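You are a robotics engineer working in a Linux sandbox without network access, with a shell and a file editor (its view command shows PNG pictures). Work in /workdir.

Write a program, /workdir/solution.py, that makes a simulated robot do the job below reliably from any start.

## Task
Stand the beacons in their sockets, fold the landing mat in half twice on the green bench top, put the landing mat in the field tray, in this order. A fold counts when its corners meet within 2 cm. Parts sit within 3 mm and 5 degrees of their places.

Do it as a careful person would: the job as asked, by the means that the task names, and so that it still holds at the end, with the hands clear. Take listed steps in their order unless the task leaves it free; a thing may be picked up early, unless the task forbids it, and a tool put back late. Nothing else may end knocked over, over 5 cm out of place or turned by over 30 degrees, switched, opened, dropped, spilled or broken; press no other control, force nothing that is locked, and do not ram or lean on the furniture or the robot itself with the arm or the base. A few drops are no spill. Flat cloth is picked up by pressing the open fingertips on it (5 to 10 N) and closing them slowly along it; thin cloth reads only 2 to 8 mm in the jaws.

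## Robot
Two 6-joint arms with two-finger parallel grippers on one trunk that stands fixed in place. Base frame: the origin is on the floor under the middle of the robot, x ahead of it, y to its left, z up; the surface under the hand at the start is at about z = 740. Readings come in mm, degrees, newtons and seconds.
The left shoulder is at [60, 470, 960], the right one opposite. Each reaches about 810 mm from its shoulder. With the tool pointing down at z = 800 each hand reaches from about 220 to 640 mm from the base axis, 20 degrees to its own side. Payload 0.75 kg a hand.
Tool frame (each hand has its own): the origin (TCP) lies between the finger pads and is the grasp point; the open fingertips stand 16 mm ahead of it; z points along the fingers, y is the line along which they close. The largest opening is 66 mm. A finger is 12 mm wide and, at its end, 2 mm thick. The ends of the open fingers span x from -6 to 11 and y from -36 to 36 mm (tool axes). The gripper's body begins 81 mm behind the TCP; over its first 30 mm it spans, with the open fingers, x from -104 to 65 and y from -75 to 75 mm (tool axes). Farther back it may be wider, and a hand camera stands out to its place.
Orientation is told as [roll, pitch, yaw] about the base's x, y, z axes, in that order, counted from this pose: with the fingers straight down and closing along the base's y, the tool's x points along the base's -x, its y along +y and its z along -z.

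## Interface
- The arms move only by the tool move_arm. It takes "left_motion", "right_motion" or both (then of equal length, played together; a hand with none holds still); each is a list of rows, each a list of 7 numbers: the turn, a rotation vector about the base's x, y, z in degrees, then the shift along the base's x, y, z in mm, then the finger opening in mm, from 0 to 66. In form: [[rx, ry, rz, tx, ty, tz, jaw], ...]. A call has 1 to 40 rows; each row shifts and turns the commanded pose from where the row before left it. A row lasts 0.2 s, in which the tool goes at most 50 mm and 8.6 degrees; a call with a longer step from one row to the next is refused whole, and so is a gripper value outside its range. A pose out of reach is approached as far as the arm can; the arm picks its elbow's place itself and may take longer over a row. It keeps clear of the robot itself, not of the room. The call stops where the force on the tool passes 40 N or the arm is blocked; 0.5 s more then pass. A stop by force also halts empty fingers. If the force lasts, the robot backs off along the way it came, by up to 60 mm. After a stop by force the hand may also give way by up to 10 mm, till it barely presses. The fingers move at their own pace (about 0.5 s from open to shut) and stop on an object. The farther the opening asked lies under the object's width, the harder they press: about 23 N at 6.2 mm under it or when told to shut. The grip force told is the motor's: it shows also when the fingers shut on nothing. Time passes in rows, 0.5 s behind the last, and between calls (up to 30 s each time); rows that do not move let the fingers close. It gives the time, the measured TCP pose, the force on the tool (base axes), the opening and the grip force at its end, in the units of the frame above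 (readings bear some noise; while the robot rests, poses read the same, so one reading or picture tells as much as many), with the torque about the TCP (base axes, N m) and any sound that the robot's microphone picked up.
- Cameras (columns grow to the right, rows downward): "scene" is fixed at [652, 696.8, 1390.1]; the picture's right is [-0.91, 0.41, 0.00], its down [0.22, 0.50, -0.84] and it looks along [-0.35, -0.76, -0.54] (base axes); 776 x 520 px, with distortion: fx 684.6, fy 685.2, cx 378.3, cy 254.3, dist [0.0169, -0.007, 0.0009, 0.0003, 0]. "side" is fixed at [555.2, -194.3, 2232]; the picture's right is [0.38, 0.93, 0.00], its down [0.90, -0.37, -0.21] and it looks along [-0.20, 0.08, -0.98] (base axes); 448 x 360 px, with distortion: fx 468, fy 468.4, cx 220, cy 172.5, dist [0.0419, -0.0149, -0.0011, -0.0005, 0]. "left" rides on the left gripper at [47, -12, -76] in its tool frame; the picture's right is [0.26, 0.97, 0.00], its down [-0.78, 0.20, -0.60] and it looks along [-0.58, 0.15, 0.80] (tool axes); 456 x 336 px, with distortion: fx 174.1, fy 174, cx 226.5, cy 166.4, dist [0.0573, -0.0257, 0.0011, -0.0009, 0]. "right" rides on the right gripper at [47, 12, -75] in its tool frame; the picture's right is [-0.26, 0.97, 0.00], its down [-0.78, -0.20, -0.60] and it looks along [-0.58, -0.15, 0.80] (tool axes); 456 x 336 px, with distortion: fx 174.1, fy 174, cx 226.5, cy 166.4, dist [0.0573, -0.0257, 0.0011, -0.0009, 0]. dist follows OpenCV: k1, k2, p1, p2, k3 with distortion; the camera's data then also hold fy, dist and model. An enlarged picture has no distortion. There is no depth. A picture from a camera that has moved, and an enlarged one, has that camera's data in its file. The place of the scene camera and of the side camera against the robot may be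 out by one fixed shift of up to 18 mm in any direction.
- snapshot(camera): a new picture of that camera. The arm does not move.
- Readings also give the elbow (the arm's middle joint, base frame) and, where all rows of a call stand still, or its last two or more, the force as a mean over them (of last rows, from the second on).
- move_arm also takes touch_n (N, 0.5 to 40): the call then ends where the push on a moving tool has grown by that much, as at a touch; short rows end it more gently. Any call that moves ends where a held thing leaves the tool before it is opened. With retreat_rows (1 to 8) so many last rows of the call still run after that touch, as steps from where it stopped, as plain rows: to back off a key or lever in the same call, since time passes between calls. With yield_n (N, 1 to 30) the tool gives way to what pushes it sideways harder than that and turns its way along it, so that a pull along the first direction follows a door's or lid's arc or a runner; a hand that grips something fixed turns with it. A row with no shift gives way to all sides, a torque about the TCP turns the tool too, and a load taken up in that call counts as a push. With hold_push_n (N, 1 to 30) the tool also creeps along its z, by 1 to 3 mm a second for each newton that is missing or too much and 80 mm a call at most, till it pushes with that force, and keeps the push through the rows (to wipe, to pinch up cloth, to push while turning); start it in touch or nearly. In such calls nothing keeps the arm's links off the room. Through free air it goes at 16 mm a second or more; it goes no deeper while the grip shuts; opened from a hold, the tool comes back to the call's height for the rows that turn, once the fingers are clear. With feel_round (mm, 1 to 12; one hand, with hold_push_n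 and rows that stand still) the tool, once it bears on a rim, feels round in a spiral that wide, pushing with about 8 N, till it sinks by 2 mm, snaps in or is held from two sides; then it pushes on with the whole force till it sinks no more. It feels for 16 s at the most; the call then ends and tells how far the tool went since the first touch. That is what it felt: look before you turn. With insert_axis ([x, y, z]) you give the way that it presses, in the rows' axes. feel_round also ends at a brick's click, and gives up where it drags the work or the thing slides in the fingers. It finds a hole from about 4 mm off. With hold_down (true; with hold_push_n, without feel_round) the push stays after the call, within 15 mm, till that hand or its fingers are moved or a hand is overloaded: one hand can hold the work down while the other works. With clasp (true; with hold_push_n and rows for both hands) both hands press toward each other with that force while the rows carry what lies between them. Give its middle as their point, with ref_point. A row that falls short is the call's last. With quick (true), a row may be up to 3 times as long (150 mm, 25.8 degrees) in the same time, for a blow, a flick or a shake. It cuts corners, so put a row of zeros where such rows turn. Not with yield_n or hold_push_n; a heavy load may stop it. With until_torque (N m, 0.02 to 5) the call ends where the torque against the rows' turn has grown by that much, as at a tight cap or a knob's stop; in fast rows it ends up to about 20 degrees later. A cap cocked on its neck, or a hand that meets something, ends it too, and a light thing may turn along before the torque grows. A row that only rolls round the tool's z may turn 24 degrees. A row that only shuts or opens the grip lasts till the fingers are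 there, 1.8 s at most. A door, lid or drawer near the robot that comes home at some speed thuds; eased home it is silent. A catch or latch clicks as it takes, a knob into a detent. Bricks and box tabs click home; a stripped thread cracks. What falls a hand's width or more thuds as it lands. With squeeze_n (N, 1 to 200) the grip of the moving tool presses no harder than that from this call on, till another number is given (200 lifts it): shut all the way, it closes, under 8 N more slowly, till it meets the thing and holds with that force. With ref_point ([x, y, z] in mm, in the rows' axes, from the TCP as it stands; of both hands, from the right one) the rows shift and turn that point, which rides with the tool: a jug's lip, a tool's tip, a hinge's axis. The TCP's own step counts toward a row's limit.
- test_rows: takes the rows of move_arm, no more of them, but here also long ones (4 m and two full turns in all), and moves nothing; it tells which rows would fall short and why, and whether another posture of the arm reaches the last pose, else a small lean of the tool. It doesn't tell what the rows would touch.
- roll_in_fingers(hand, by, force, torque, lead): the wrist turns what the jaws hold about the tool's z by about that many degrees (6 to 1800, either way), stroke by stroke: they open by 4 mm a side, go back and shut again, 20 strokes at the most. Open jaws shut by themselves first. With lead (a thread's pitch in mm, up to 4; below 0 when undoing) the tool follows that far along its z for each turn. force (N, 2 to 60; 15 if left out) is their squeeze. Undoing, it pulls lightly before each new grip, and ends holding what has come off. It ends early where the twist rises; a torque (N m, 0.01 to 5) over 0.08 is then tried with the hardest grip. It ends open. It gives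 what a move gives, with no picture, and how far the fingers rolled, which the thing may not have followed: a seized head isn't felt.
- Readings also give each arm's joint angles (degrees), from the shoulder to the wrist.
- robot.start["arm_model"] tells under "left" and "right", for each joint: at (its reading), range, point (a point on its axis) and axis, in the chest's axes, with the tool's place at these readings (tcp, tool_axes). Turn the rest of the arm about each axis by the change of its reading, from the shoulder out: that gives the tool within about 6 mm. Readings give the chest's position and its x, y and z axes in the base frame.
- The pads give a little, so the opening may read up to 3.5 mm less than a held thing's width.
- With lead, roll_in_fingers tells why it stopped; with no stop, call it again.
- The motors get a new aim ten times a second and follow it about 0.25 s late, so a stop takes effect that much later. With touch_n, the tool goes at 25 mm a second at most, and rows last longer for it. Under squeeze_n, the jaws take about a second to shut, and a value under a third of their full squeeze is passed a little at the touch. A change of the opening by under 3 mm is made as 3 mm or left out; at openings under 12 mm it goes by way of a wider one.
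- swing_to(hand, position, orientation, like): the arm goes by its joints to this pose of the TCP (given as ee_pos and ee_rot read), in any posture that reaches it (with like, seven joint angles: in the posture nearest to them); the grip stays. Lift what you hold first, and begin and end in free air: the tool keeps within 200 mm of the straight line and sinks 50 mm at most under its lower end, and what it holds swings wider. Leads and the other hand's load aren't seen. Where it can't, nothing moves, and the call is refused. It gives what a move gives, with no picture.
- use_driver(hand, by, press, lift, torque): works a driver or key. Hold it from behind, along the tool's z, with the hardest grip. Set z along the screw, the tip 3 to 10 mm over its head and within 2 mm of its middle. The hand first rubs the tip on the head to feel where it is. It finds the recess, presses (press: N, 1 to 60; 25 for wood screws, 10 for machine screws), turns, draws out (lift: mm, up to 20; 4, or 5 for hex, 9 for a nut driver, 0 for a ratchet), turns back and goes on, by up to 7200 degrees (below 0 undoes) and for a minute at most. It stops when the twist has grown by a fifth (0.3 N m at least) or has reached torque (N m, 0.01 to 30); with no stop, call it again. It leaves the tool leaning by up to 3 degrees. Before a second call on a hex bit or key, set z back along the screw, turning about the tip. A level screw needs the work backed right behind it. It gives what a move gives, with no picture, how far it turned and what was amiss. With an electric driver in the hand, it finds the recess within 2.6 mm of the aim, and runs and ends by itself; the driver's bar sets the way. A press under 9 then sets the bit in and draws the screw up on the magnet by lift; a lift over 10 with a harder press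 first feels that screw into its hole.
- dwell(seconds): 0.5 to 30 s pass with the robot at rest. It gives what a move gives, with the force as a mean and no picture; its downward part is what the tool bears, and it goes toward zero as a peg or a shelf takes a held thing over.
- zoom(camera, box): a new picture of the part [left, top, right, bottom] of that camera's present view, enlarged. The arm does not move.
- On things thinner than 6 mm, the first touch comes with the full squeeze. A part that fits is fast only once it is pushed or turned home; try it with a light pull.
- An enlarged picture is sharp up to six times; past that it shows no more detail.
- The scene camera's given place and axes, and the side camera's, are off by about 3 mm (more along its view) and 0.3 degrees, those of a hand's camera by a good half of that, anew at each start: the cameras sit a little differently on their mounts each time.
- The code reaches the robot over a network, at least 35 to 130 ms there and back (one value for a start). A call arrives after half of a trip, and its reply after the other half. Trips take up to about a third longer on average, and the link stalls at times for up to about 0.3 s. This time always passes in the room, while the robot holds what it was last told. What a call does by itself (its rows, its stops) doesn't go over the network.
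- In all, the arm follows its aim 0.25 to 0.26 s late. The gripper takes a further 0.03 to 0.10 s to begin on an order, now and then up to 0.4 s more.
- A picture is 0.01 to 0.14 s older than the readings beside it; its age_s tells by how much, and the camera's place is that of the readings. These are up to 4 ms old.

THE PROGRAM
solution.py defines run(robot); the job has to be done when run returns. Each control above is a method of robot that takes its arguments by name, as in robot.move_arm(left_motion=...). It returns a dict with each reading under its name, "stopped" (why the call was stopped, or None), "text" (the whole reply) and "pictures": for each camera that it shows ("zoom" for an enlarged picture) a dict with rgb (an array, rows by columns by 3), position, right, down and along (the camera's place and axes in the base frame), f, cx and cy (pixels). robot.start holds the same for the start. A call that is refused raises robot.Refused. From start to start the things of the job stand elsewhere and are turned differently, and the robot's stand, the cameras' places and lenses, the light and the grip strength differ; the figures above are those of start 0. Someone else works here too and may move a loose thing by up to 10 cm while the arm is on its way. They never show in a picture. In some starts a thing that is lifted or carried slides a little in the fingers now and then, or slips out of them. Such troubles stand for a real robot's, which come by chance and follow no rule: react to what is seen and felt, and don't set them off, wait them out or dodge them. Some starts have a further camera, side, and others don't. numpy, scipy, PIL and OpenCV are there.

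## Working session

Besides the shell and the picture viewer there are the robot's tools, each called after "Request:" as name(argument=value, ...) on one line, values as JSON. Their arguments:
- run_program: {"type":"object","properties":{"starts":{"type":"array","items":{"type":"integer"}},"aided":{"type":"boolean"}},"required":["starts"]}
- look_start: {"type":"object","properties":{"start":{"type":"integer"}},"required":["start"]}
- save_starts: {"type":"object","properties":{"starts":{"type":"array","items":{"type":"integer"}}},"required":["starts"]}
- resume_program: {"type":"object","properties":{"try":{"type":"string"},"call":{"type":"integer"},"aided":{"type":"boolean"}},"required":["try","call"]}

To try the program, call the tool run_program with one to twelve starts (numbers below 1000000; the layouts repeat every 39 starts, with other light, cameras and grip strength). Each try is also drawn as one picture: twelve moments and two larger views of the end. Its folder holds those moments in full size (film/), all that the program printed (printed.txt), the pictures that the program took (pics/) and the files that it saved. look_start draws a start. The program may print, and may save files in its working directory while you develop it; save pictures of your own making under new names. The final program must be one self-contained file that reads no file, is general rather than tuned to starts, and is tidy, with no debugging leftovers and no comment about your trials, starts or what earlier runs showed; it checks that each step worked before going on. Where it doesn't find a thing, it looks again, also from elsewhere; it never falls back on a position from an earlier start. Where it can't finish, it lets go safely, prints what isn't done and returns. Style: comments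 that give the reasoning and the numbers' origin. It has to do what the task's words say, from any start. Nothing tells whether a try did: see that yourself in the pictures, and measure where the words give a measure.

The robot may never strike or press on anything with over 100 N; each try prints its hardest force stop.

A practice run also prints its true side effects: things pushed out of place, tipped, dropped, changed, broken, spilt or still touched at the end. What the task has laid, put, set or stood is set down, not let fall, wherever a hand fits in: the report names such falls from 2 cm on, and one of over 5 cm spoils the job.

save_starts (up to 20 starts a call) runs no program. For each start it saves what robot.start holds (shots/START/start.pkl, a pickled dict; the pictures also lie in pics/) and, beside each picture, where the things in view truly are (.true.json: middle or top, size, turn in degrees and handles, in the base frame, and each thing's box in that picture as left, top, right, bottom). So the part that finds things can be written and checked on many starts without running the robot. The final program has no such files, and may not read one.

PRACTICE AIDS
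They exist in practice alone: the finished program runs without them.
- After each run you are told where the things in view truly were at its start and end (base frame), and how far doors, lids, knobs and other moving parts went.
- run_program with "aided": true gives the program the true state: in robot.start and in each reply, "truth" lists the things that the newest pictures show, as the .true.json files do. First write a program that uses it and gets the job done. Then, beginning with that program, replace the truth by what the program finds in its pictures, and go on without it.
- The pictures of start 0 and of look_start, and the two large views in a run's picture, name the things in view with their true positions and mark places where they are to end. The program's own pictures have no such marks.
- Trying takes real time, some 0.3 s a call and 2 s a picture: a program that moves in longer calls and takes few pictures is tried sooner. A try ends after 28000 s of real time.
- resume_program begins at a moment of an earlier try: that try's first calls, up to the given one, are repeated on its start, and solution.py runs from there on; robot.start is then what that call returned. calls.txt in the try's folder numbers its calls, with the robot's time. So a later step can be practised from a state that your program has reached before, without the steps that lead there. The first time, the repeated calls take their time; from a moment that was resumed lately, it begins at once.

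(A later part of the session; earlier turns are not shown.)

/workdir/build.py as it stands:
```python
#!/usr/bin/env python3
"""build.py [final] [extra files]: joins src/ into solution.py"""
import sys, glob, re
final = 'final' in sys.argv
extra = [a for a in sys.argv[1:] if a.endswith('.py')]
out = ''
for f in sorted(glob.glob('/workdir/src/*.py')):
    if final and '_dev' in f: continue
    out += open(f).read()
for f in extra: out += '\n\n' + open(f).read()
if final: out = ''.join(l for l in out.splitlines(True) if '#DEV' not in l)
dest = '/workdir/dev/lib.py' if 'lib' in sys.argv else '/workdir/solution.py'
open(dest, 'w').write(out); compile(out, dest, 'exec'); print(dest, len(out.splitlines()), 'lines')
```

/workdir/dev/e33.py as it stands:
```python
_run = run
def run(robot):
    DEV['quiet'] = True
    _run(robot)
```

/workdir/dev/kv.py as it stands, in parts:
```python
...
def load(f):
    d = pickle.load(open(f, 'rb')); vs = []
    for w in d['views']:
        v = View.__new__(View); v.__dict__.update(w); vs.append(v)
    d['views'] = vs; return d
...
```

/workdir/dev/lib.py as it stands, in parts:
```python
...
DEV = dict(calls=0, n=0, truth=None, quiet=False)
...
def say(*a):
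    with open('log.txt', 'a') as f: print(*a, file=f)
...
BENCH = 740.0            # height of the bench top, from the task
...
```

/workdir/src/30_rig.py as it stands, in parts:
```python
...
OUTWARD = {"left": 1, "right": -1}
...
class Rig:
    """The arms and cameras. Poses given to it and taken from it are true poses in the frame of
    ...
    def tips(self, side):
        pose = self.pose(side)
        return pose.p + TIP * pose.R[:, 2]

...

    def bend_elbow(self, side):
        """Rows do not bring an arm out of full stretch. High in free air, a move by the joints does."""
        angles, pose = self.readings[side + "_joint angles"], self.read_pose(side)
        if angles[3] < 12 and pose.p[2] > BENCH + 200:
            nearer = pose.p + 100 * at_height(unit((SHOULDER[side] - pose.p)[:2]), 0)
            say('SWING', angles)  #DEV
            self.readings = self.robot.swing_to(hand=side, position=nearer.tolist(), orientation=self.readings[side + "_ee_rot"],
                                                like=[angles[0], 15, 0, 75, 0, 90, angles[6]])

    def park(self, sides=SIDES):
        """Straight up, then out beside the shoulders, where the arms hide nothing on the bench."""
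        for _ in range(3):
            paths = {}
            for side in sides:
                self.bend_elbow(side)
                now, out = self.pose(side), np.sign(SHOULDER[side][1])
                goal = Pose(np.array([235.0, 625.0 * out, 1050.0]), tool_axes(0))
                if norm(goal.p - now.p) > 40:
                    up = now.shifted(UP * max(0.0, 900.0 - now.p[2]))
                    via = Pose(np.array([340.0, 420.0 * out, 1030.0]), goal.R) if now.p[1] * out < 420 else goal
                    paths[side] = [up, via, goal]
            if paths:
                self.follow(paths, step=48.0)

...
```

```bash
cd /workdir; ./build.py dev/e33.py; cat dev/e34.py; ls runs | tail -4; cut -c1-330 runs/048_start199/log.txt | head -30; cut -c1-300 runs/048_start199/printed.txt | head -40; cat runs/048_start199/calls.txt | head -20 | cut -c1-250
```

```text
/workdir/solution.py 1874 lines
def run(robot):
    rig = Rig(robot); print(rig.readings['left_joint angles'])
    rig.bend_elbow('left'); print(rig.readings['text'])
    for k in range(4):
        rig.play({'left': [(np.zeros(3), np.array([0, 30., 0]), 66)] * 2}); print(rig.readings['left_joint angles'], rig.readings['left_ee_pos'], rig.readings['stopped'])
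047_start199
047_start23
047_start35
048_start199
SWING [57.5, 53.9, 0.0, 11.2, 0.2, 115.7, 57.4]
 1 t=4 l [354.1,34.7,1026.7] [4.0,2.7,0.1] F[-4,5,-4] o65.9 g0  stopped in row 2 (left hand): the arm was blocked; the commanded pose is now the measured one 
  TEXT 2 rows: left hand out of reach, approached as far as the arm can: row 1 (row 1: joint 3, 5 at its end (1 is at the shoulder); short by 29.0 mm and 0.0 degrees) / left joints allow a turn about the tool's z of: [230.0, -120.0] / stops so far: 1
 2 t=4 l [353.7,34.4,1026.7] [3.9,2.8,-0.0] F[0,0,-1] o65.9 g0   
  TEXT 2 rows: left hand out of reach, approached as far as the arm can: row 1 (row 1: joint 3, 5 at its end (1 is at the shoulder); short by 29.0 mm and 0.0 degrees) / left joints allow a turn about the tool's z of: [230.0, -120.0] / stops so far: 1
 3 t=5 l [353.8,35.4,1027.0] [4.1,2.9,0.1] F[4,-8,4] o65.9 g0   
  TEXT 2 rows: left hand out of reach, approached as far as the arm can: row 1 (row 1: joint 3, 5 at its end (1 is at the shoulder); short by 30.0 mm and 0.0 degrees) / left joints allow a turn about the tool's z of: [230.0, -120.0] / stops so far: 1
 4 t=6 l [354.3,35.8,1027.2] [4.1,2.9,0.1] F[-3,3,-3] o65.9 g0   
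[57.5, 53.9, 0.0, 11.2, 0.2, 115.7, 57.4]
clock: 2.0
left_ee_pos: [343.5, 24.5, 1030.5]
left_ee_rot: [2.9, 2.0, -0.1]
left_force: [5.9, -9.1, 7.6]
left_torque: [-0.25, -0.09, -0.01]
left_opening: 65.9
left_finger_force: 0.1
left_joint angles: [57.5, 56.9, 0.0, 1.8, 0.2, 124.8, 57.4]
left_elbow: [213.0, 231.1, 1073.9]
right_ee_pos: [369.9, -403.2, 1078.1]
right_ee_rot: [-0.1, 0.4, 0.0]
right_force: [1.9, 0.7, 1.0]
right_torque: [-0.06, 0.17, 0.01]
right_opening: 65.9
right_finger_force: 0.0
right_joint angles: [12.1, -7.7, 0.0, 95.3, 0.0, 92.8, 12.1]
right_elbow: [78.0, -465.8, 1264.9]
chest position: [-0.1, 0.1, 960.0]
chest axes: [[1.0, 0.0, 0.0], [0.0, 1.0, 0.0], [0.0, 0.0, 1.0]]
[56.0, 57.2, 0.0, 2.0, 0.1, 125.6, 55.9] [354.1, 34.7, 1026.7] stopped in row 2 (left hand): the arm was blocked; the commanded pose is now the measured one
[56.0, 57.3, 0.0, 2.0, 0.2, 125.6, 55.9] [353.7, 34.4, 1026.7] None
[55.9, 57.3, 0.0, 1.9, 0.2, 125.9, 55.9] [353.8, 35.4, 1027.0] None
[55.8, 57.2, 0.0, 1.9, 0.2, 125.9, 55.9] [354.3, 35.8, 1027.2] None
1 2.0 s swing_to
2 3.6 s move_arm
3 4.4 s move_arm
4 5.2 s move_arm
5 6.1 s move_arm
```

```bash
cd /workdir; cat src/10_geometry.py; cat src/25_mat.py
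```

```text
import copy
import itertools
import re
from functools import cached_property
from typing import NamedTuple

import cv2
import numpy as np
from scipy.spatial.transform import Rotation

# Lengths are in mm, angles in degrees, forces in N; places are in the base frame.
BENCH = 740.0            # height of the bench top, from the task
TIP = 16.0               # the fingertips stand this far ahead of the TCP
WIDE = 66.0              # largest opening
UPPER_ARM, FOREARM, WRIST = 305.8, 300.0, 199.7   # link lengths, from the arm model
SHOULDER = {"left": np.array([60.0, 470.0, 960.0]), "right": np.array([60.0, -470.0, 960.0])}
STAND_FRONT, STAND_TOP = 173.0, 846.0             # the robot's own stand, triangulated in pictures
FINGERS_DOWN = np.diag([-1.0, 1.0, -1.0])         # tool axes at roll = pitch = yaw = 0
UP = np.array([0.0, 0.0, 1.0])


class Pose(NamedTuple):
    """Place of a TCP and the tool's axes (as columns)."""
    p: np.ndarray
    R: np.ndarray

    def shifted(self, by):
        return Pose(self.p + by, self.R)


def unit(v):
    v = np.asarray(v, float)
    return v / max(np.linalg.norm(v), 1e-9)


def norm(v):
    return np.linalg.norm(v, axis=-1)


def at_height(xy, z):
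    return np.array([xy[0], xy[1], z], float)


def way(angle):
    """Level unit vector (x, y) of a heading."""
    return np.array([np.cos(np.radians(angle)), np.sin(np.radians(angle))])


def heading_of(v):
    return float(np.degrees(np.arctan2(v[1], v[0])))


def wrap(angle):
    return (angle + 180.0) % 360.0 - 180.0


def left_of(v):
    """The (x, y) vector or vectors turned a quarter turn to the left."""
    return np.stack([-v[..., 1], v[..., 0]], -1)


def turn(vector):
    return Rotation.from_rotvec(vector, degrees=True).as_matrix()


def turn_vector(R):
    return Rotation.from_matrix(R).as_rotvec(degrees=True)


def tool_axes(heading, lean=0.0):
    """Fingers down, the hand camera looking toward `heading`, the fingertips leaning that way by
    `lean`. The lean is about the closing line, so both fingertips stay at one height."""
    return Rotation.from_euler("yz", [-lean, heading], degrees=True).as_matrix() @ FINGERS_DOWN


def tips_at(point, R):
    """The pose that has the middle between the fingertips at `point`."""
    return Pose(np.asarray(point, float) - TIP * R[:, 2], R)


def reach_to_spare(side, pose):
    """How much farther out the wrist could go. Joint 2 ends with the upper arm 9 degrees above
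    level, which shortens the reach for wrists below that line."""
    d = pose.p - WRIST * pose.R[:, 2] - SHOULDER[side]
    out = np.hypot(d[0], d[1])
    if d[2] > out * np.tan(np.radians(9.0)):
        return UPPER_ARM + FOREARM - np.hypot(out, d[2])
    elbow = UPPER_ARM * way(9.0)
    if out < elbow[0]:
        return FOREARM
    return FOREARM - np.hypot(out - elbow[0], d[2] - elbow[1])


def reaching(side, point, R, sideways=False):
    """The pose with the fingertips at `point` and the axes R, tipped away from the shoulder (or
    only along y) by as little as brings it well within reach."""
    axis = at_height(-left_of(unit((point - SHOULDER[side])[:2] * [not sideways, 1])), 0)
    poses = [tips_at(point, turn(tilt * axis) @ R) for tilt in range(0, 57, 4)]
    return next((pose for pose in poses if reach_to_spare(side, pose) > 20), poses[-1])


# The hand's bulk as boxes in tool axes: finger rail, hand camera, the housing opposite it, wrist.
HAND_BOXES = np.array([[(-35, -76, -125), (30, 76, -81)], [(30, -32, -100), (66, 32, -60)],
                       [(-104, -28, -150), (-35, 28, -81)], [(-40, -45, -230), (40, 45, -125)]], float)
HAND = np.array([corner for low, high in HAND_BOXES for corner in itertools.product(*zip(low, high))])


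def stand_clearance(pose):
    corners = pose.p + HAND @ pose.R.T
    return np.maximum(corners[:, 0] - STAND_FRONT, corners[:, 2] - STAND_TOP).min()


def gap_between(a, b):
    """The gap between two hands, from a grid of points in each to the boxes of the other."""
    grid = np.array(list(itertools.product(np.linspace(0, 1, 6), repeat=3)))
    body = np.vstack([low + (high - low) * grid for low, high in HAND_BOXES])

    def one_way(a, b):
        points = ((a.p + body @ a.R.T - b.p) @ b.R)[:, None]
        return norm(points - np.clip(points, HAND_BOXES[:, 0], HAND_BOXES[:, 1])).min()
    return min(one_way(a, b), one_way(b, a))


def elbow_of(side, pose):
    """The elbow's place (elbow up) for a pose."""
    d = pose.p - WRIST * pose.R[:, 2] - SHOULDER[side]
    out, far = np.hypot(d[0], d[1]), min(norm(d), UPPER_ARM + FOREARM - 1)
    rise = np.arctan2(d[2], out) + np.arccos((UPPER_ARM**2 + far**2 - FOREARM**2) / (2 * UPPER_ARM * far))
    return SHOULDER[side] + UPPER_ARM * at_height(np.cos(rise) * d[:2] / out, np.sin(rise))


def arm_balls(side, pose):
    """Balls (x, y, z, radius) that cover an arm, to tell what it hides from a camera."""
    wrist, elbow = pose.p - WRIST * pose.R[:, 2], elbow_of(side, pose)
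    balls = [(*(a + (b - a) * t), 55.0)
             for a, b in ((SHOULDER[side] - 110 * UP, SHOULDER[side]), (SHOULDER[side], elbow), (elbow, wrist))
             for t in np.linspace(0, 1, 8)]
    hand = [(0, 0, -170, 55), (0, 0, -120, 55), (0, 50, -100, 50), (0, -50, -100, 50), (-75, 0, -120, 55),
            (45, 0, -85, 32), (0, 35, -50, 42), (0, -35, -50, 42), (0, 25, -5, 30), (0, -25, -5, 30)]
    return np.array(balls + [(*(pose.p + pose.R @ ball[:3]), ball[3]) for ball in hand])


def hidden(eye, points, balls):
    """Which points an eye cannot see for the balls or for the robot's stand."""
    d = points - eye
    far = norm(d)
    d = d / far[:, None]
    out = np.zeros(len(points), bool)
    for *middle, radius in balls:
        to = np.array(middle) - eye
        along = d @ to
        out |= (along > 0) & (along < far + radius) & (to @ to - along**2 < radius**2)
    if eye[2] > STAND_TOP:
        crossing = eye[0] + d[:, 0] * (STAND_TOP - eye[2]) / np.minimum(d[:, 2], -1e-6)
        out |= crossing < STAND_FRONT + 4
    return out


# ---------------------------------------------------------------- the mat in a plan

MAT = 360.0      # the mat's side and the width of its dark hem, measured in enlarged pictures
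HEM = 8.0


class Corner(NamedTuple):
    """A corner of the mat's outline: its tip and the directions of its two edges. Seen from the
    tip, `port` is the edge on the left."""
    tip: np.ndarray
    port: np.ndarray
    starboard: np.ndarray

    @property
    def inward(self):
        return unit(self.port + self.starboard)


class Mat:
    """The mat's outline in a plan: the largest orange patch with its print and its hem."""

    def __init__(self, plan):
        self.plan = plan
        self.outline = None
        count, labels, stats, _ = cv2.connectedComponentsWithStats(
            morph(morph(plan.masks[ORANGE], cv2.MORPH_OPEN, 1), cv2.MORPH_CLOSE, 12).astype(np.uint8))
        if count < 2 or stats[1:, cv2.CC_STAT_AREA].max() < 2000:
            return
        cloth = labels == 1 + stats[1:, cv2.CC_STAT_AREA].argmax()
        # At a square corner the hem reaches 1.4 times its width beyond the orange.
        hem = morph(cloth, cv2.MORPH_DILATE, int(1.5 * HEM) + 2) & ~plan.masks[GREEN] & ~plan.masks[AMBER] & plan.known
        rim = max(cv2.findContours(morph(cloth | hem, cv2.MORPH_OPEN, 1).astype(np.uint8), cv2.RETR_EXTERNAL,
                                   cv2.CHAIN_APPROX_NONE)[0], key=cv2.contourArea)
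        if cv2.contourArea(rim, True) < 0:
            rim = rim[::-1]
        self.mask = cv2.fillPoly(np.zeros(cloth.shape, np.uint8), [rim], 1) > 0
        self.outline = rim[:, 0] + plan.low     # counterclockwise
        self.area = float(self.mask.sum())
        self.middle = np.argwhere(self.mask).mean(0)[::-1] + plan.low
        self.whole = not (morph(self.mask, cv2.MORPH_DILATE, 4) & ~plan.known).any()

    def corners(self):
        """The four corners of the largest quadrilateral in the outline, counterclockwise."""
        hull = np.sort(cv2.convexHull(self.outline.astype(np.float32), returnPoints=False)[:, 0])
        points = self.outline[hull]
        best, picked = -1.0, None
        for i in range(len(points)):
            for j in range(i + 2, len(points)):
                height = (points - points[i]) @ left_of(points[j] - points[i])
                if np.ptp(height) > best:
                    best, picked = np.ptp(height), (i, j, height.argmin(), height.argmax())
        return [self.corner_at(hull[k]) for k in sorted(picked)]

    def corner_at(self, index):
        n = len(self.outline)
        tip = self.outline[index]
        edges = []
        for sense in (-1, 1):
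            run = self.outline[(index + sense * np.arange(1, 70)) % n]
            run = run[(norm(run - tip) > 6) & (norm(run - tip) < 50)]
            edges.append(unit(run.mean(0) - tip) if len(run) else unit(self.middle - tip))
        return Corner(tip.astype(float), *edges)
```

```bash
cd /workdir; cat src/40_beacons.py
```

```text
# ---------------------------------------------------------------- step 1: the beacons

BEACON_JAWS = 58.0     # 11 mm to spare each side, yet clear of a neighbour 70 mm away
SLIDE = 16.0           # a beacon that slides in the fingers catches again this much lower, by its round top
LOW_CARRY = TRAY_RIM + SLIDE + 3            # a carried foot clears the tray and the mat's ridge ...
HIGH_CARRY = BENCH + BEACON_HEIGHT + 22     # ... or also the standing beacons
RIGHTING_LEAN = -32.0  # a fallen beacon is taken at this lean and stands a quarter turn later: at
                       # both ends the hand's body clears the bench by 15 mm or more
DOWN = [0.0, 0.0, -1.0]


def distance_to_leg(point, a, b):
    share = np.clip((point - a) @ (b - a) / max((b - a) @ (b - a), 1e-9), 0, 1)
    return norm(point - a - share * (b - a))


def beside_stand(pose):
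    """The robot keeps its gripper up to 50 mm above its stand, so a low hand has to pass beside it."""
    return stand_clearance(pose.shifted(-50 * UP))


class Beacons:
    """Takes the beacons to their sockets with the right hand, which alone reaches the tray."""

    def __init__(self, rig, room):
        self.rig, self.room = rig, room
        self.grip = np.zeros(3)     # the held beacon's foot in tool axes
        self.lean = 0.0             # the hand's lean with that beacon upright
        self.width = 0.0            # the opening that goes with that grip
        self.unseen_slide = False
        self.others = []
        self.failed = []            # grasps (heading, lean) that the arm could not take up

    def free_sockets(self):
        return [socket for socket in self.room.tray.sockets
                if all(norm((foot - socket)[:2]) > 8 for foot in self.room.beacons)]

    def loose(self):
        return [foot for foot in self.room.beacons
                if all(norm((foot - socket)[:2]) > 8 for socket in self.room.tray.sockets)]

    def run(self):
        rig, room = self.rig, self.room
        for _ in range(14):
            room.look_at_tray()
            room.look_at_beacons()
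            if not self.free_sockets():
                return
            if not self.loose():
                raise Trouble("a beacon was not found")
            try:
                fallen = self.take(min(self.loose(), key=lambda p: norm(p[:2] - room.tray.origin)))
                if fallen:
                    self.pick_up(*fallen)
                elif abs(self.lean) > 20 or not self.seat():
                    self.set_aside()
            except Trouble as trouble:
                print("Trying again:", trouble)
                say("TROUBLE", trouble)  #DEV
            self.let_go()
            rig.park(["right"])
        raise Trouble("the beacons would not go into their sockets")

    def grasp_for(self, foot):
        """The most upright grasp within reach whose fingers keep clear of the other things."""
        def cost(heading, lean):
            pose = Pose(foot + GRIP_HEIGHT * UP, tool_axes(heading, lean))
            fingers = foot[:2] + np.outer([-42, -32, 32, 42], left_of(way(heading)))
            gap = min([norm(fingers - other[:2]).min() - BEACON_RADIUS for other in self.others] + [30.0])
            return (2 * abs(lean) + 0.1 * abs(heading) + 3 * (30 - gap) + 50 * self.room.tray.covers(fingers, 4).any()
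                    + 50 * max(0, 20 - reach_to_spare("right", pose)) + 50 * max(0, 12 - beside_stand(pose))
                    + 60 * sum(abs(heading - h) < 25 and abs(lean - l) < 12 for h, l in self.failed))
        return min(itertools.product(range(-60, 91, 15), range(-30, 46, 5)), key=lambda c: cost(*c))

    def take(self, foot):
        """Come down in stages and look at each: the beacon may be moved while the hand is on its
        way. If it turns out to have fallen over, tell how it lies instead of taking it."""
        rig, room = self.rig, self.room
        self.others = [other for other in room.beacons if other is not foot]
        heights, stage = (130.0, 50.0, 0.0), 0
        for _ in range(12):
            if stage == 0:
                heading, self.lean = self.grasp_for(foot)
                say('TAKE', rnd(foot), heading, self.lean)  #DEV
            goal = Pose(foot + (GRIP_HEIGHT + heights[stage]) * UP, tool_axes(heading, self.lean))
            if rig.go({"right": goal}, step=(48.0, 25.0, 12.0)[stage], jaws={"right": BEACON_JAWS}):
                raise Trouble("the hand met something on its way to a beacon")
            if stage:
                rig.settle({"right": goal}, within=(3.0, 2.0)[stage - 1], degrees=1.0, tries=2)
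            view, _ = rig.hand_view("right", room.marks)
            fallen = stage == 0 and find_lying(view, foot, room.tray)
            if fallen:
                return fallen
            before = foot
            fits = (fit_dome(view, guess, 3.0) for guess in [before] + find_domes(view))
            foot = next((fit for fit in fits if fit is not None and norm(fit - before) < 130
                         and all(norm(fit - other) > 25 for other in self.others)), None)
            if foot is None:
                raise Trouble("the beacon is no longer where it stood")
            off = rig.pose("right").R.T @ (foot + GRIP_HEIGHT * UP - rig.pose("right").p)
            if norm(foot - before) > (25, 10, 10)[stage]:
                rig.go({"right": rig.pose("right").shifted(max(heights[1] - heights[stage], 0) * UP)})
                stage = 0
            elif stage < 2:
                stage += 1
            elif (np.abs(off) < [3, 4, 3]).all():
                break
        else:
            self.failed.append((heading, self.lean))
            raise Trouble("the hand did not come to rest round the beacon")
        self.shut_on(foot)
        return None

    def shut_on(self, foot):
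        self.rig.play({"right": [(np.zeros(3), np.zeros(3), jaw) for jaw in (48, 42, 37, 25)]})
        pose = self.rig.pose("right")
        self.grip, self.width, self.unseen_slide = pose.R.T @ (foot - pose.p), self.rig.opening("right"), False
        self.check_hold()

    def pick_up(self, point, axis):
        """Stand a fallen beacon on the bench. If it lies awkwardly for that, only lay it down
        again where the next attempt will find it handy."""
        rig, room = self.rig, self.room
        spot = room.free_spot(room.tray.middle + [0, 200])
        off = wrap(heading_of(axis) - heading_of(point - SHOULDER["right"]))
        pose = Pose(point, tool_axes(heading_of(axis), RIGHTING_LEAN))
        handy = abs(off) < 115 and reach_to_spare("right", pose) > 15 and beside_stand(pose) > 10
        say('FALLEN', rnd(point), rnd(axis, 2), handy)  #DEV
        lean = RIGHTING_LEAN if handy else 0.0
        reverse = 180 * (not handy and abs(off) > 90)      # keeps the wrist off its end stop
        for height, step in ((70, 40.0), (35, 15.0), (3, 10.0)):
            goal = Pose(point + height * UP, reaching("right", point, tool_axes(heading_of(axis) + reverse, lean)).R)
            if rig.go({"right": goal}, step=step, jaws={"right": BEACON_JAWS - 6}):
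                break
            if height == 70:    # it may have rolled on
                point, axis = find_lying(rig.hand_view("right", room.marks)[0], point, room.tray) or (point, axis)
            else:
                rig.settle({"right": goal}, within=3.0, degrees=2.0, tries=2)
        self.shut_on(point - GRIP_HEIGHT * at_height(axis, 0))
        rig.lift(["right"], 85)
        self.check_hold()
        if handy:
            self.lean = 90 + RIGHTING_LEAN
            rig.go({"right": self.holding_at(at_height(spot, HIGH_CARRY))}, step=30.0)
            rig.go({"right": self.holding_at(spot + 14 * UP)}, step=12.0)
        else:
            R = tool_axes(heading_of(spot - SHOULDER["right"]) + 80 - reverse)
            rig.follow({"right": [Pose(at_height(spot, z), R) for z in (HIGH_CARRY + 25, BENCH + 34)]}, step=20.0)
        self.check_hold()
        self.press_down(14)

    def check_hold(self):
        """The opening is steady to 0.3 mm; it narrows by 2 mm when the beacon slides."""
        opening = self.rig.opening("right")
        if not -5 < opening - 2 * DOME_RADIUS < 2.5:      # wider, the tray's wall is caught too
            raise Trouble("the beacon is not in the fingers")
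        if opening < self.width - 1.2:
            self.grip = self.grip + SLIDE * tool_axes(0, self.lean).T @ DOWN
            self.width, self.unseen_slide = opening, True
            say('  SLID', opening)  #DEV

    def held_foot(self):
        pose = self.rig.pose("right")
        return pose.p + pose.R @ self.grip

    def holding_at(self, foot):
        """The pose that has the held beacon upright with its foot there."""
        R = tool_axes(heading_of(self.room.tray.ahead), self.lean)
        return Pose(foot - R @ self.grip, R)

    def carry(self, *places):
        """Lift and carry over the places, as low as what stands on the way allows."""
        stops = [self.held_foot()[:2]] + [place[:2] for place in places]
        crowded = any(distance_to_leg(other[:2], a, b) < 65 for other in self.others for a, b in zip(stops, stops[1:]))
        z = HIGH_CARRY if crowded else LOW_CARRY
        for _ in range(3):      # the soft joints lag behind a lift
            if self.held_foot()[2] < z - 6:
                self.rig.go({"right": self.rig.pose("right").shifted((z - self.held_foot()[2]) * UP)}, step=20.0)
        self.check_hold()
        self.rig.follow({"right": [self.holding_at(at_height(place, z)) for place in places]}, step=30.0)
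        self.check_hold()

    def look_at_load(self):
        """Find the held beacon anew (it may slide in the fingers); also tell whether the sockets
        are where they were."""
        self.check_hold()
        marks = self.room.marks
        view, fit = self.rig.hand_view("right", marks, self.held_foot() + BEACON)
        view.masks[AMBER] |= view.masks[YELLOW]      # the dome's rim mirrors the green bench
        fits = (fit_dome(view, self.held_foot() + off * UP, 3.0) for off in (0, -7, 7))
        foot = next((foot for foot in fits if foot is not None), None)
        if foot is not None:
            pose = self.rig.pose("right")
            self.grip, self.unseen_slide = pose.R.T @ (foot - pose.p), False
        say('  grip', rnd(self.grip, 1))  #DEV
        return fit is not None and fit.met[marks[:, 6] == YELLOW].sum() >= 15

    def seat(self):
        """Stand the held beacon in the farthest free socket; tells whether it went in."""
        rig, room = self.rig, self.room
        for _ in range(3):
            socket = self.free_sockets()[0]
            say('SEAT', rnd(socket, 1))  #DEV
            self.carry(socket[:2] + 75 * room.tray.ahead, socket)
            if self.look_at_load():
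                break
            rig.park(["right"])
            room.look_at_tray()
            room.look_at_beacons()
        else:
            return False
        aim = socket[:2]
        for attempt in range(4):
            if self.unseen_slide or (attempt and self.grip[2] > GRIP_HEIGHT + 7):      # held by its top, it pivots
                return False
            rig.settle({"right": self.holding_at(at_height(aim, TRAY_RIM + 18))}, within=3.0, degrees=1.0, tries=2)
            self.sink_to(aim)
            if self.held_foot()[2] > SOCKET_TOP - 2:      # on the rim
                self.look_at_load()
                aim = aim - 0.5 * np.clip((self.held_foot() - socket)[:2], -3, 3)
                say('  RIM', rnd(self.held_foot() - socket, 1))  #DEV
                if attempt < 2:
                    continue
                self.press_down(12, feel_round=3)
            for _ in range(2):
                if self.held_foot()[2] > TRAY_FLOOR + 2:
                    self.press_down(10)
            self.look_at_load()
            say('  SEATED?', rnd(self.held_foot() - socket, 1))  #DEV
            if self.held_foot()[2] < TRAY_FLOOR + 5:
                return True
        return False

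    def sink_to(self, aim):
        """The bore leaves 1 mm all round, but whenever the wrist reverses, its friction tilts the
        hand by a degree, 4 mm at the foot. So the hand only ever sinks, and steers as it does."""
        free = None
        for height in (17, 12, 8, 5, 2.5, -4, -9):
            if height in (12, 5, 2.5):
                self.look_at_load()
            foot = self.held_foot()
            drop = np.clip(foot[2] - SOCKET_TOP - height, 1.5, 12 if height > 0 else 6.5)
            sideways = np.clip(aim - foot[:2], -0.8 * drop, 0.8 * drop) * (height > -9)
            self.rig.play({"right": [(np.zeros(3), at_height(sideways, -drop), self.rig.jaw["right"])]})
            say('   foot', rnd(self.held_foot() - at_height(aim, SOCKET_TOP), 1))  #DEV
            force = self.rig.readings["right_force"][2]
            free = force if free is None else free
            if force > free + 14:      # more than the joints' friction: it bears on the ring
                break

    def press_down(self, rows, **options):
        self.rig.hold_still(["right"], rows, hold_push_n=7, insert_axis=DOWN, **options)

    def set_aside(self):
        """Stand the held beacon on the bench near the tray, to take it again with a fresh, upright grip."""
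        spot = self.room.free_spot(self.room.tray.middle + [0, 200])
        self.carry(spot)
        self.rig.go({"right": self.holding_at(spot + 10 * UP)}, step=12.0)
        self.press_down(14)

    def let_go(self):
        rig = self.rig
        rig.play({"right": [(np.zeros(3), np.zeros(3), jaw) for jaw in (42, BEACON_JAWS)]})
        rig.go({"right": rig.pose("right").shifted(80 * UP)}, step=25.0)
```

```bash
cd /workdir; cut -c1-300 runs/047_start199/log.txt | head -50; cut -c1-300 runs/047_start199/printed.txt | head -10; python3 -c "
import pickle,glob
for f in sorted(glob.glob('shots/*/start.pkl'))[:60]:
    d=pickle.load(open(f,'rb')); print(f.split('/')[1], d['left_joint angles'][3], d['right_joint angles'][3], end=' | ')
d=pickle.load(open('shots/0/start.pkl','rb')); print(); print(d['arm_model']['left'])
"
```

```text
SWING [57.5, 53.9, 0.0, 11.2, 0.2, 115.7, 57.4]
 1 t=6 l [376.6,873.8,1074.5] [-3.1,-3.0,-0.0] F[-4,-8,-5] o65.9 g0 | r [234.6,-624.4,1052.2] [0.6,0.0,0.1] F[1,0,0] o65.9 g0  stopped in row 15 (left hand): the arm was blocked; the commanded pose is now the measured one 
SWING [-53.5, 52.5, 0.0, 1.0, 5.3, 127.1, -50.5]
 2 t=11 l [377.1,872.9,1070.8] [-4.1,-2.4,0.1] F[4,6,4] o65.9 g0  stopped in row 8 (left hand): the arm was blocked; the commanded pose is now the measured one 
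SWING [-53.5, 51.7, 0.0, 3.6, 5.4, 126.5, -50.4]
 3 t=16 l [237.8,627.1,1065.4] [1.7,-0.5,-0.4] F[5,4,4] o65.9 g0   
[57.5, 53.9, 0.0, 11.2, 0.2, 115.7, 57.4]
[-40.6, -24.0, 0.0, 112.8, -1.0, 89.8, -41.1] [237.8, 627.1, 1065.4] [-41.9, -23.6, 0.0, 114.9, 0.4, 89.1, -42.0] 15.5
0 31.6 90.3 | 1 57.1 88.5 | 10 45.3 104.5 | 1000 20.6 83.9 | 1001 29.7 93.5 | 11 47.7 94.6 | 117 31.2 96.1 | 118 46.5 82.6 | 12 45.2 106.4 | 123456 33.5 110.0 | 13 26.1 90.6 | 14 34.8 106.0 | 15 34.4 80.9 | 16 60.3 95.9 | 17 46.7 82.6 | 18 41.2 89.6 | 19 40.2 101.6 | 199 11.2 95.3 | 2 27.9 98.3 | 20 52.4 116.9 | 21 42.5 102.8 | 22 57.3 105.5 | 23 15.7 99.7 | 24 36.1 103.7 | 25 41.6 112.9 | 26 53.3 97.3 | 27 39.9 96.2 | 271828 50.8 97.2 | 28 34.6 95.8 | 29 51.6 85.6 | 3 42.0 114.4 | 30 107.0 84.6 | 31 60.2 90.1 | 31337 54.5 112.5 | 32 42.4 106.3 | 33 50.0 98.1 | 34 45.5 108.2 | 35 19.9 94.9 | 36 58.8 95.3 | 37 55.9 97.0 | 38 105.8 108.0 | 39 38.9 85.9 | 4 53.2 98.6 | 40 46.7 94.6 | 41 22.6 95.0 | 42 23.2 108.1 | 4242 57.0 106.4 | 5 50.5 102.1 | 500000 34.2 83.6 | 5003 51.6 104.6 | 6 37.5 103.1 | 654321 24.6 110.4 | 7 32.0 109.0 | 77777 44.3 94.2 | 78 36.6 90.2 | 79 30.6 106.1 | 8 52.7 84.5 | 80 52.2 110.0 | 9 59.5 99.4 | 999999 61.4 92.2 | 
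{'at': [56.85, 43.67, 0.0, 31.57, 0.04, 105.6, 56.77], 'range': [[-175.0, 175.0], [-104.0, 70.0], [0.0, 0.0], [2.0, 178.0], [-175.0, 175.0], [-105.0, 126.0], [-175.0, 175.0]], 'point': [[60.0, 470.0, -48.1], [60.0, 470.0, 0.0], [60.0, 470.0, 0.0], [196.8, 260.5, 175.9], [302.6, 98.6, 226.9], [355.4, 17.6, 252.3], [354.5, 18.9, 147.6]], 'axis': [[0.0, 0.0, -1.0], [0.8373, 0.5468, 0.0], [0.0, 0.0, 0.0], [0.8373, 0.5468, 0.0], [-0.5288, 0.8096, -0.2548], [0.8374, 0.5467, -0.0007], [0.0086, -0.0119, 0.9999]], 'slides': [False, False, False, False, False, False, False], 'tcp': [353.8, 20.0, 52.6], 'tool_axes': [[-1.0, 0.0008, 0.0078], [0.0009, 0.9999, 0.0119], [-0.0078, 0.0119, -0.9999]]}
```

```bash
cd /workdir; cat > dev/e34.py <<'EOF'
def run(robot):
    rig = Rig(robot); print(rig.readings['left_joint angles'], rig.readings['left_ee_pos'])
    for k in range(3):
        r = robot.swing_to(hand='left', position=[340., 420., 1050.], orientation=[0., 0., 0.], like=[10, -15, 0, 105, 0, 90, 10])
        print(r['left_joint angles'], r['left_ee_pos'], r['stopped'], r['clock'], [l for l in r['text'].splitlines() if not re.match('left_|right_|chest', l)])
        if r['left_joint angles'][3] > 30: break
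EOF
./build.py dev/e34.py
```

```text
/workdir/solution.py 1876 lines
```

Request:
run_program(starts=[199], aided=true)

```text
start 199: the program ran to its end; ended at 3 s after 1 calls; force stops 0; side effects: none; picture: runs/049_start199/film.png
truly, at the start (base frame, mm): landing beacon middle [278.0, -213.0, 769.0], turned -107.0 degrees; landing beacon middle [379.0, -223.0, 769.0], turned 135.0 degrees; landing beacon middle [469.0, -201.0, 769.0], turned -175.0 degrees; landing mat middle [437.0, 97.0, 746.0], its own corners [[242.0, 228.0, 740.0], [289.0, -107.0, 751.0], [562.0, 111.0, 741.0], [599.0, 272.0, 740.0]], 82% lying open; green bench top top [548.0, -170.0, 740.0], turned -90.0 degrees; field tray top [426.0, -495.0, 744.0], turned -90.0 degrees; field tray middle [399.0, -495.0, 754.0], turned -90.0 degrees
truly, at the end (base frame, mm): landing beacon middle [278.0, -213.0, 769.0], turned -107.0 degrees; landing beacon middle [379.0, -223.0, 769.0], turned 135.0 degrees; landing beacon middle [469.0, -201.0, 769.0], turned -175.0 degrees; landing mat middle [437.0, 97.0, 746.0], its own corners [[242.0, 228.0, 740.0], [289.0, -107.0, 751.0], [562.0, 111.0, 741.0], [599.0, 272.0, 740.0]], 82% lying open; green bench top top [548.0, -170.0, 740.0], turned -90.0 degrees; field tray top [426.0, -495.0, 744.0], turned -90.0 degrees; field tray middle [399.0, -495.0, 754.0], turned -90.0 degrees
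[57.5, 53.9, 0.0, 11.2, 0.2, 115.7, 57.4] [353.6, 9.1, 1015.5]
[10.3, -12.3, 0.0, 106.8, -0.1, 87.4, 10.2] [342.3, 418.8, 1042.6] None 2.7 ['clock: 2.7']
```

```bash
cd /workdir; python3 - <<'EOF'
import re
s=open('src/30_rig.py').read()
a=s.index('    def bend_elbow'); b=s.index('    def park')
s=s[:a]+'''    def bend_elbow(self, side):
        """The arm is straight at an elbow angle of 11 degrees, and rows may then bend it the wrong
        way, into its stop. In free air a move by the joints brings it back."""
        if self.readings[side + "_joint angles"][3] < 14 and self.tips(side)[2] > BENCH + 70:
            say('SWING', self.readings[side + "_joint angles"])  #DEV
            self.readings = self.robot.swing_to(hand=side, position=[340.0, 420.0 * OUTWARD[side], 1050.0],
                                                orientation=[0.0, 0.0, 0.0], like=[10, -15, 0, 105, 0, 90, 10])

'''+s[b:]
open('src/30_rig.py','w').write(s)
EOF
./build.py dev/e33.py; cat dev/mock.py | head -60; timeout 300 python3 dev/mock.py 2>&1 | tail -5
```

```text
/workdir/solution.py 1873 lines
"""Dry run of the cloth code on an ideal robot with drawn pictures: catches typos only."""
import sys, os, pickle, numpy as np
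os.makedirs('/tmp/mock', exist_ok=True); os.chdir('/tmp/mock'); os.system('rm -f *')
exec(open('/workdir/solution.py').read())
st = pickle.load(open('/workdir/shots/1/start.pkl', 'rb'))
SH = dict(flat=[(301, 219), (331, -110), (660, -80), (630, 250)], strip=[(318, 235), (318, -100), (473, -100), (473, 235)], drag=[(318, 55), (318, -180), (473, -180), (473, 55)], packet=[(318, 55), (318, -100), (473, -100), (473, 55)])
class Fake:
    class Refused(Exception): pass
    def __init__(s):
        s.start = dict(st); s.r = {k: v for k, v in st.items() if k != 'pictures'}; s.shape = 'flat'; s.start['truth'] = s.truth(); s.tq = 0
        s.cam = {}
        for h in SIDES:
            p, R = s.pose(h); c = st['pictures'][h]
            s.cam[h] = R.T @ (np.array(c['position']) - p), np.array([c[k] for k in ('right', 'down', 'along')]) @ R
    def truth(s):
        q = SH[s.shape]; q = q if s.shape == 'flat' else [q[0], q[1], q[1], q[0]] if s.shape in ('strip', 'drag') else [q[0]] * 4
        return [dict(name='landing mat', own_corners=[[*p, 740] for p in q], top_z=750, lies_open=.5)]
    def pose(s, h): return np.array(s.r[h + '_ee_pos'], float), Rotation.from_euler('xyz', s.r[h + '_ee_rot'], degrees=True).as_matrix() @ FINGERS_DOWN
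    def move_arm(s, left_motion=None, right_motion=None, **o):
        assert left_motion is None or right_motion is None or len(left_motion) == len(right_motion)
        for h, rows in zip(SIDES, (left_motion, right_motion)):
            if rows is None: continue
            assert 1 <= len(rows) <= 40; p, R = s.pose(h)
            for r in rows:
                assert norm(r[:3]) <= 8.6 and norm(r[3:6]) <= 50 and 0 <= r[6] <= 66, r
                p = p + r[3:6]; R = turn(r[:3]) @ R
            if 'hold_push_n' in o: p[2] = 740 - 16 * R[2, 2]
            w = np.array(rows[0][:3]); s.r[h + '_torque'] = list(-0.4 * unit(w) * (R[:, 2] @ np.cross(unit(w), UP) < 0))
            s.r[h + '_ee_pos'] = list(p); s.r[h + '_ee_rot'] = list(Rotation.from_matrix(R @ FINGERS_DOWN).as_euler('xyz', degrees=True))
            s.r[h + '_opening'] = max(rows[-1][6], 1.7); s.r[h + '_finger_force'] = 16; n = len(rows)
        s.r['clock'] += 0.2 * n + 0.5
        if left_motion and right_motion and s.r['left_opening'] < 2:
            if s.shape == 'flat' and s.r['left_ee_pos'][2] > 1000: s.shape = 'strip'
        y = s.r['left_ee_pos'][1]
        if s.shape == 'strip' and s.r['left_opening'] < 2 and s.r['left_ee_pos'][1] < -150: s.shape = 'drag'
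        if s.shape == 'drag' and s.r['right_opening'] > 5: s.shape = 'packet'
        return dict(s.r, stopped=None, text='')
    def dwell(s, seconds): return dict(s.r, stopped=None, text='')
    def draw(s, c):
        v = View(c); w, h = v.size; u, t = np.meshgrid(np.arange(w * 1.), np.arange(h * 1.)); P = v.on_plane(np.c_[u.ravel(), t.ravel()])[:, :2]
        q = np.array(SH[s.shape], float); d = np.min([(P - a) @ left_of(unit(b - a)) for a, b in zip(q, np.roll(q, -1, 0))], 0)
        im = np.where((d > 8)[:, None], [230, 105, 50], np.where((d > 0)[:, None], [60, 60, 62], np.where((P[:, 1] < 530)[:, None], [90, 125, 108], [120, 110, 100])))
        return dict(c, rgb=im.reshape(h, w, 3).astype(np.uint8))
    def snapshot(s, camera):
        c = dict(st['pictures'][camera])
        if camera in SIDES:
            p, R = s.pose(camera); c['position'] = p + R @ s.cam[camera][0]; c['right'], c['down'], c['along'] = s.cam[camera][1] @ R.T
        return dict(pictures={camera: s.draw(c)}, truth=s.truth())
    def zoom(s, camera, box):
        c = dict(st['pictures'][camera]); k = c['rgb'].shape[1] / (box[2] - box[0]); c.update(f=c['f'] * k, fy=c['f'] * k, cx=(c['cx'] - box[0]) * k, cy=(c['cy'] - box[1]) * k, dist=[0] * 5)
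        return dict(pictures={'zoom': s.draw(c)}, truth=s.truth())
def survey(self): self.rig.park(); self.rig.fixed_view(self.main); self.tray = Tray(np.array([273., -445]), way(0))
Room.survey = survey; Job.expect = lambda s, a, b: s.folding.look(); Job.in_tray = lambda s, m: True; Room.look_at_tray = lambda self: None; Beacons.run = lambda self: None; Beacons.check = lambda self: None
if 'STARTS' in globals():
    for n in map(int, sys.argv[1:] or [0]):
        which = lambda robot: STARTS[n]; run(Fake())
else: run(Fake())
Done: the beacons stand, and the folded mat lies in the tray.
```

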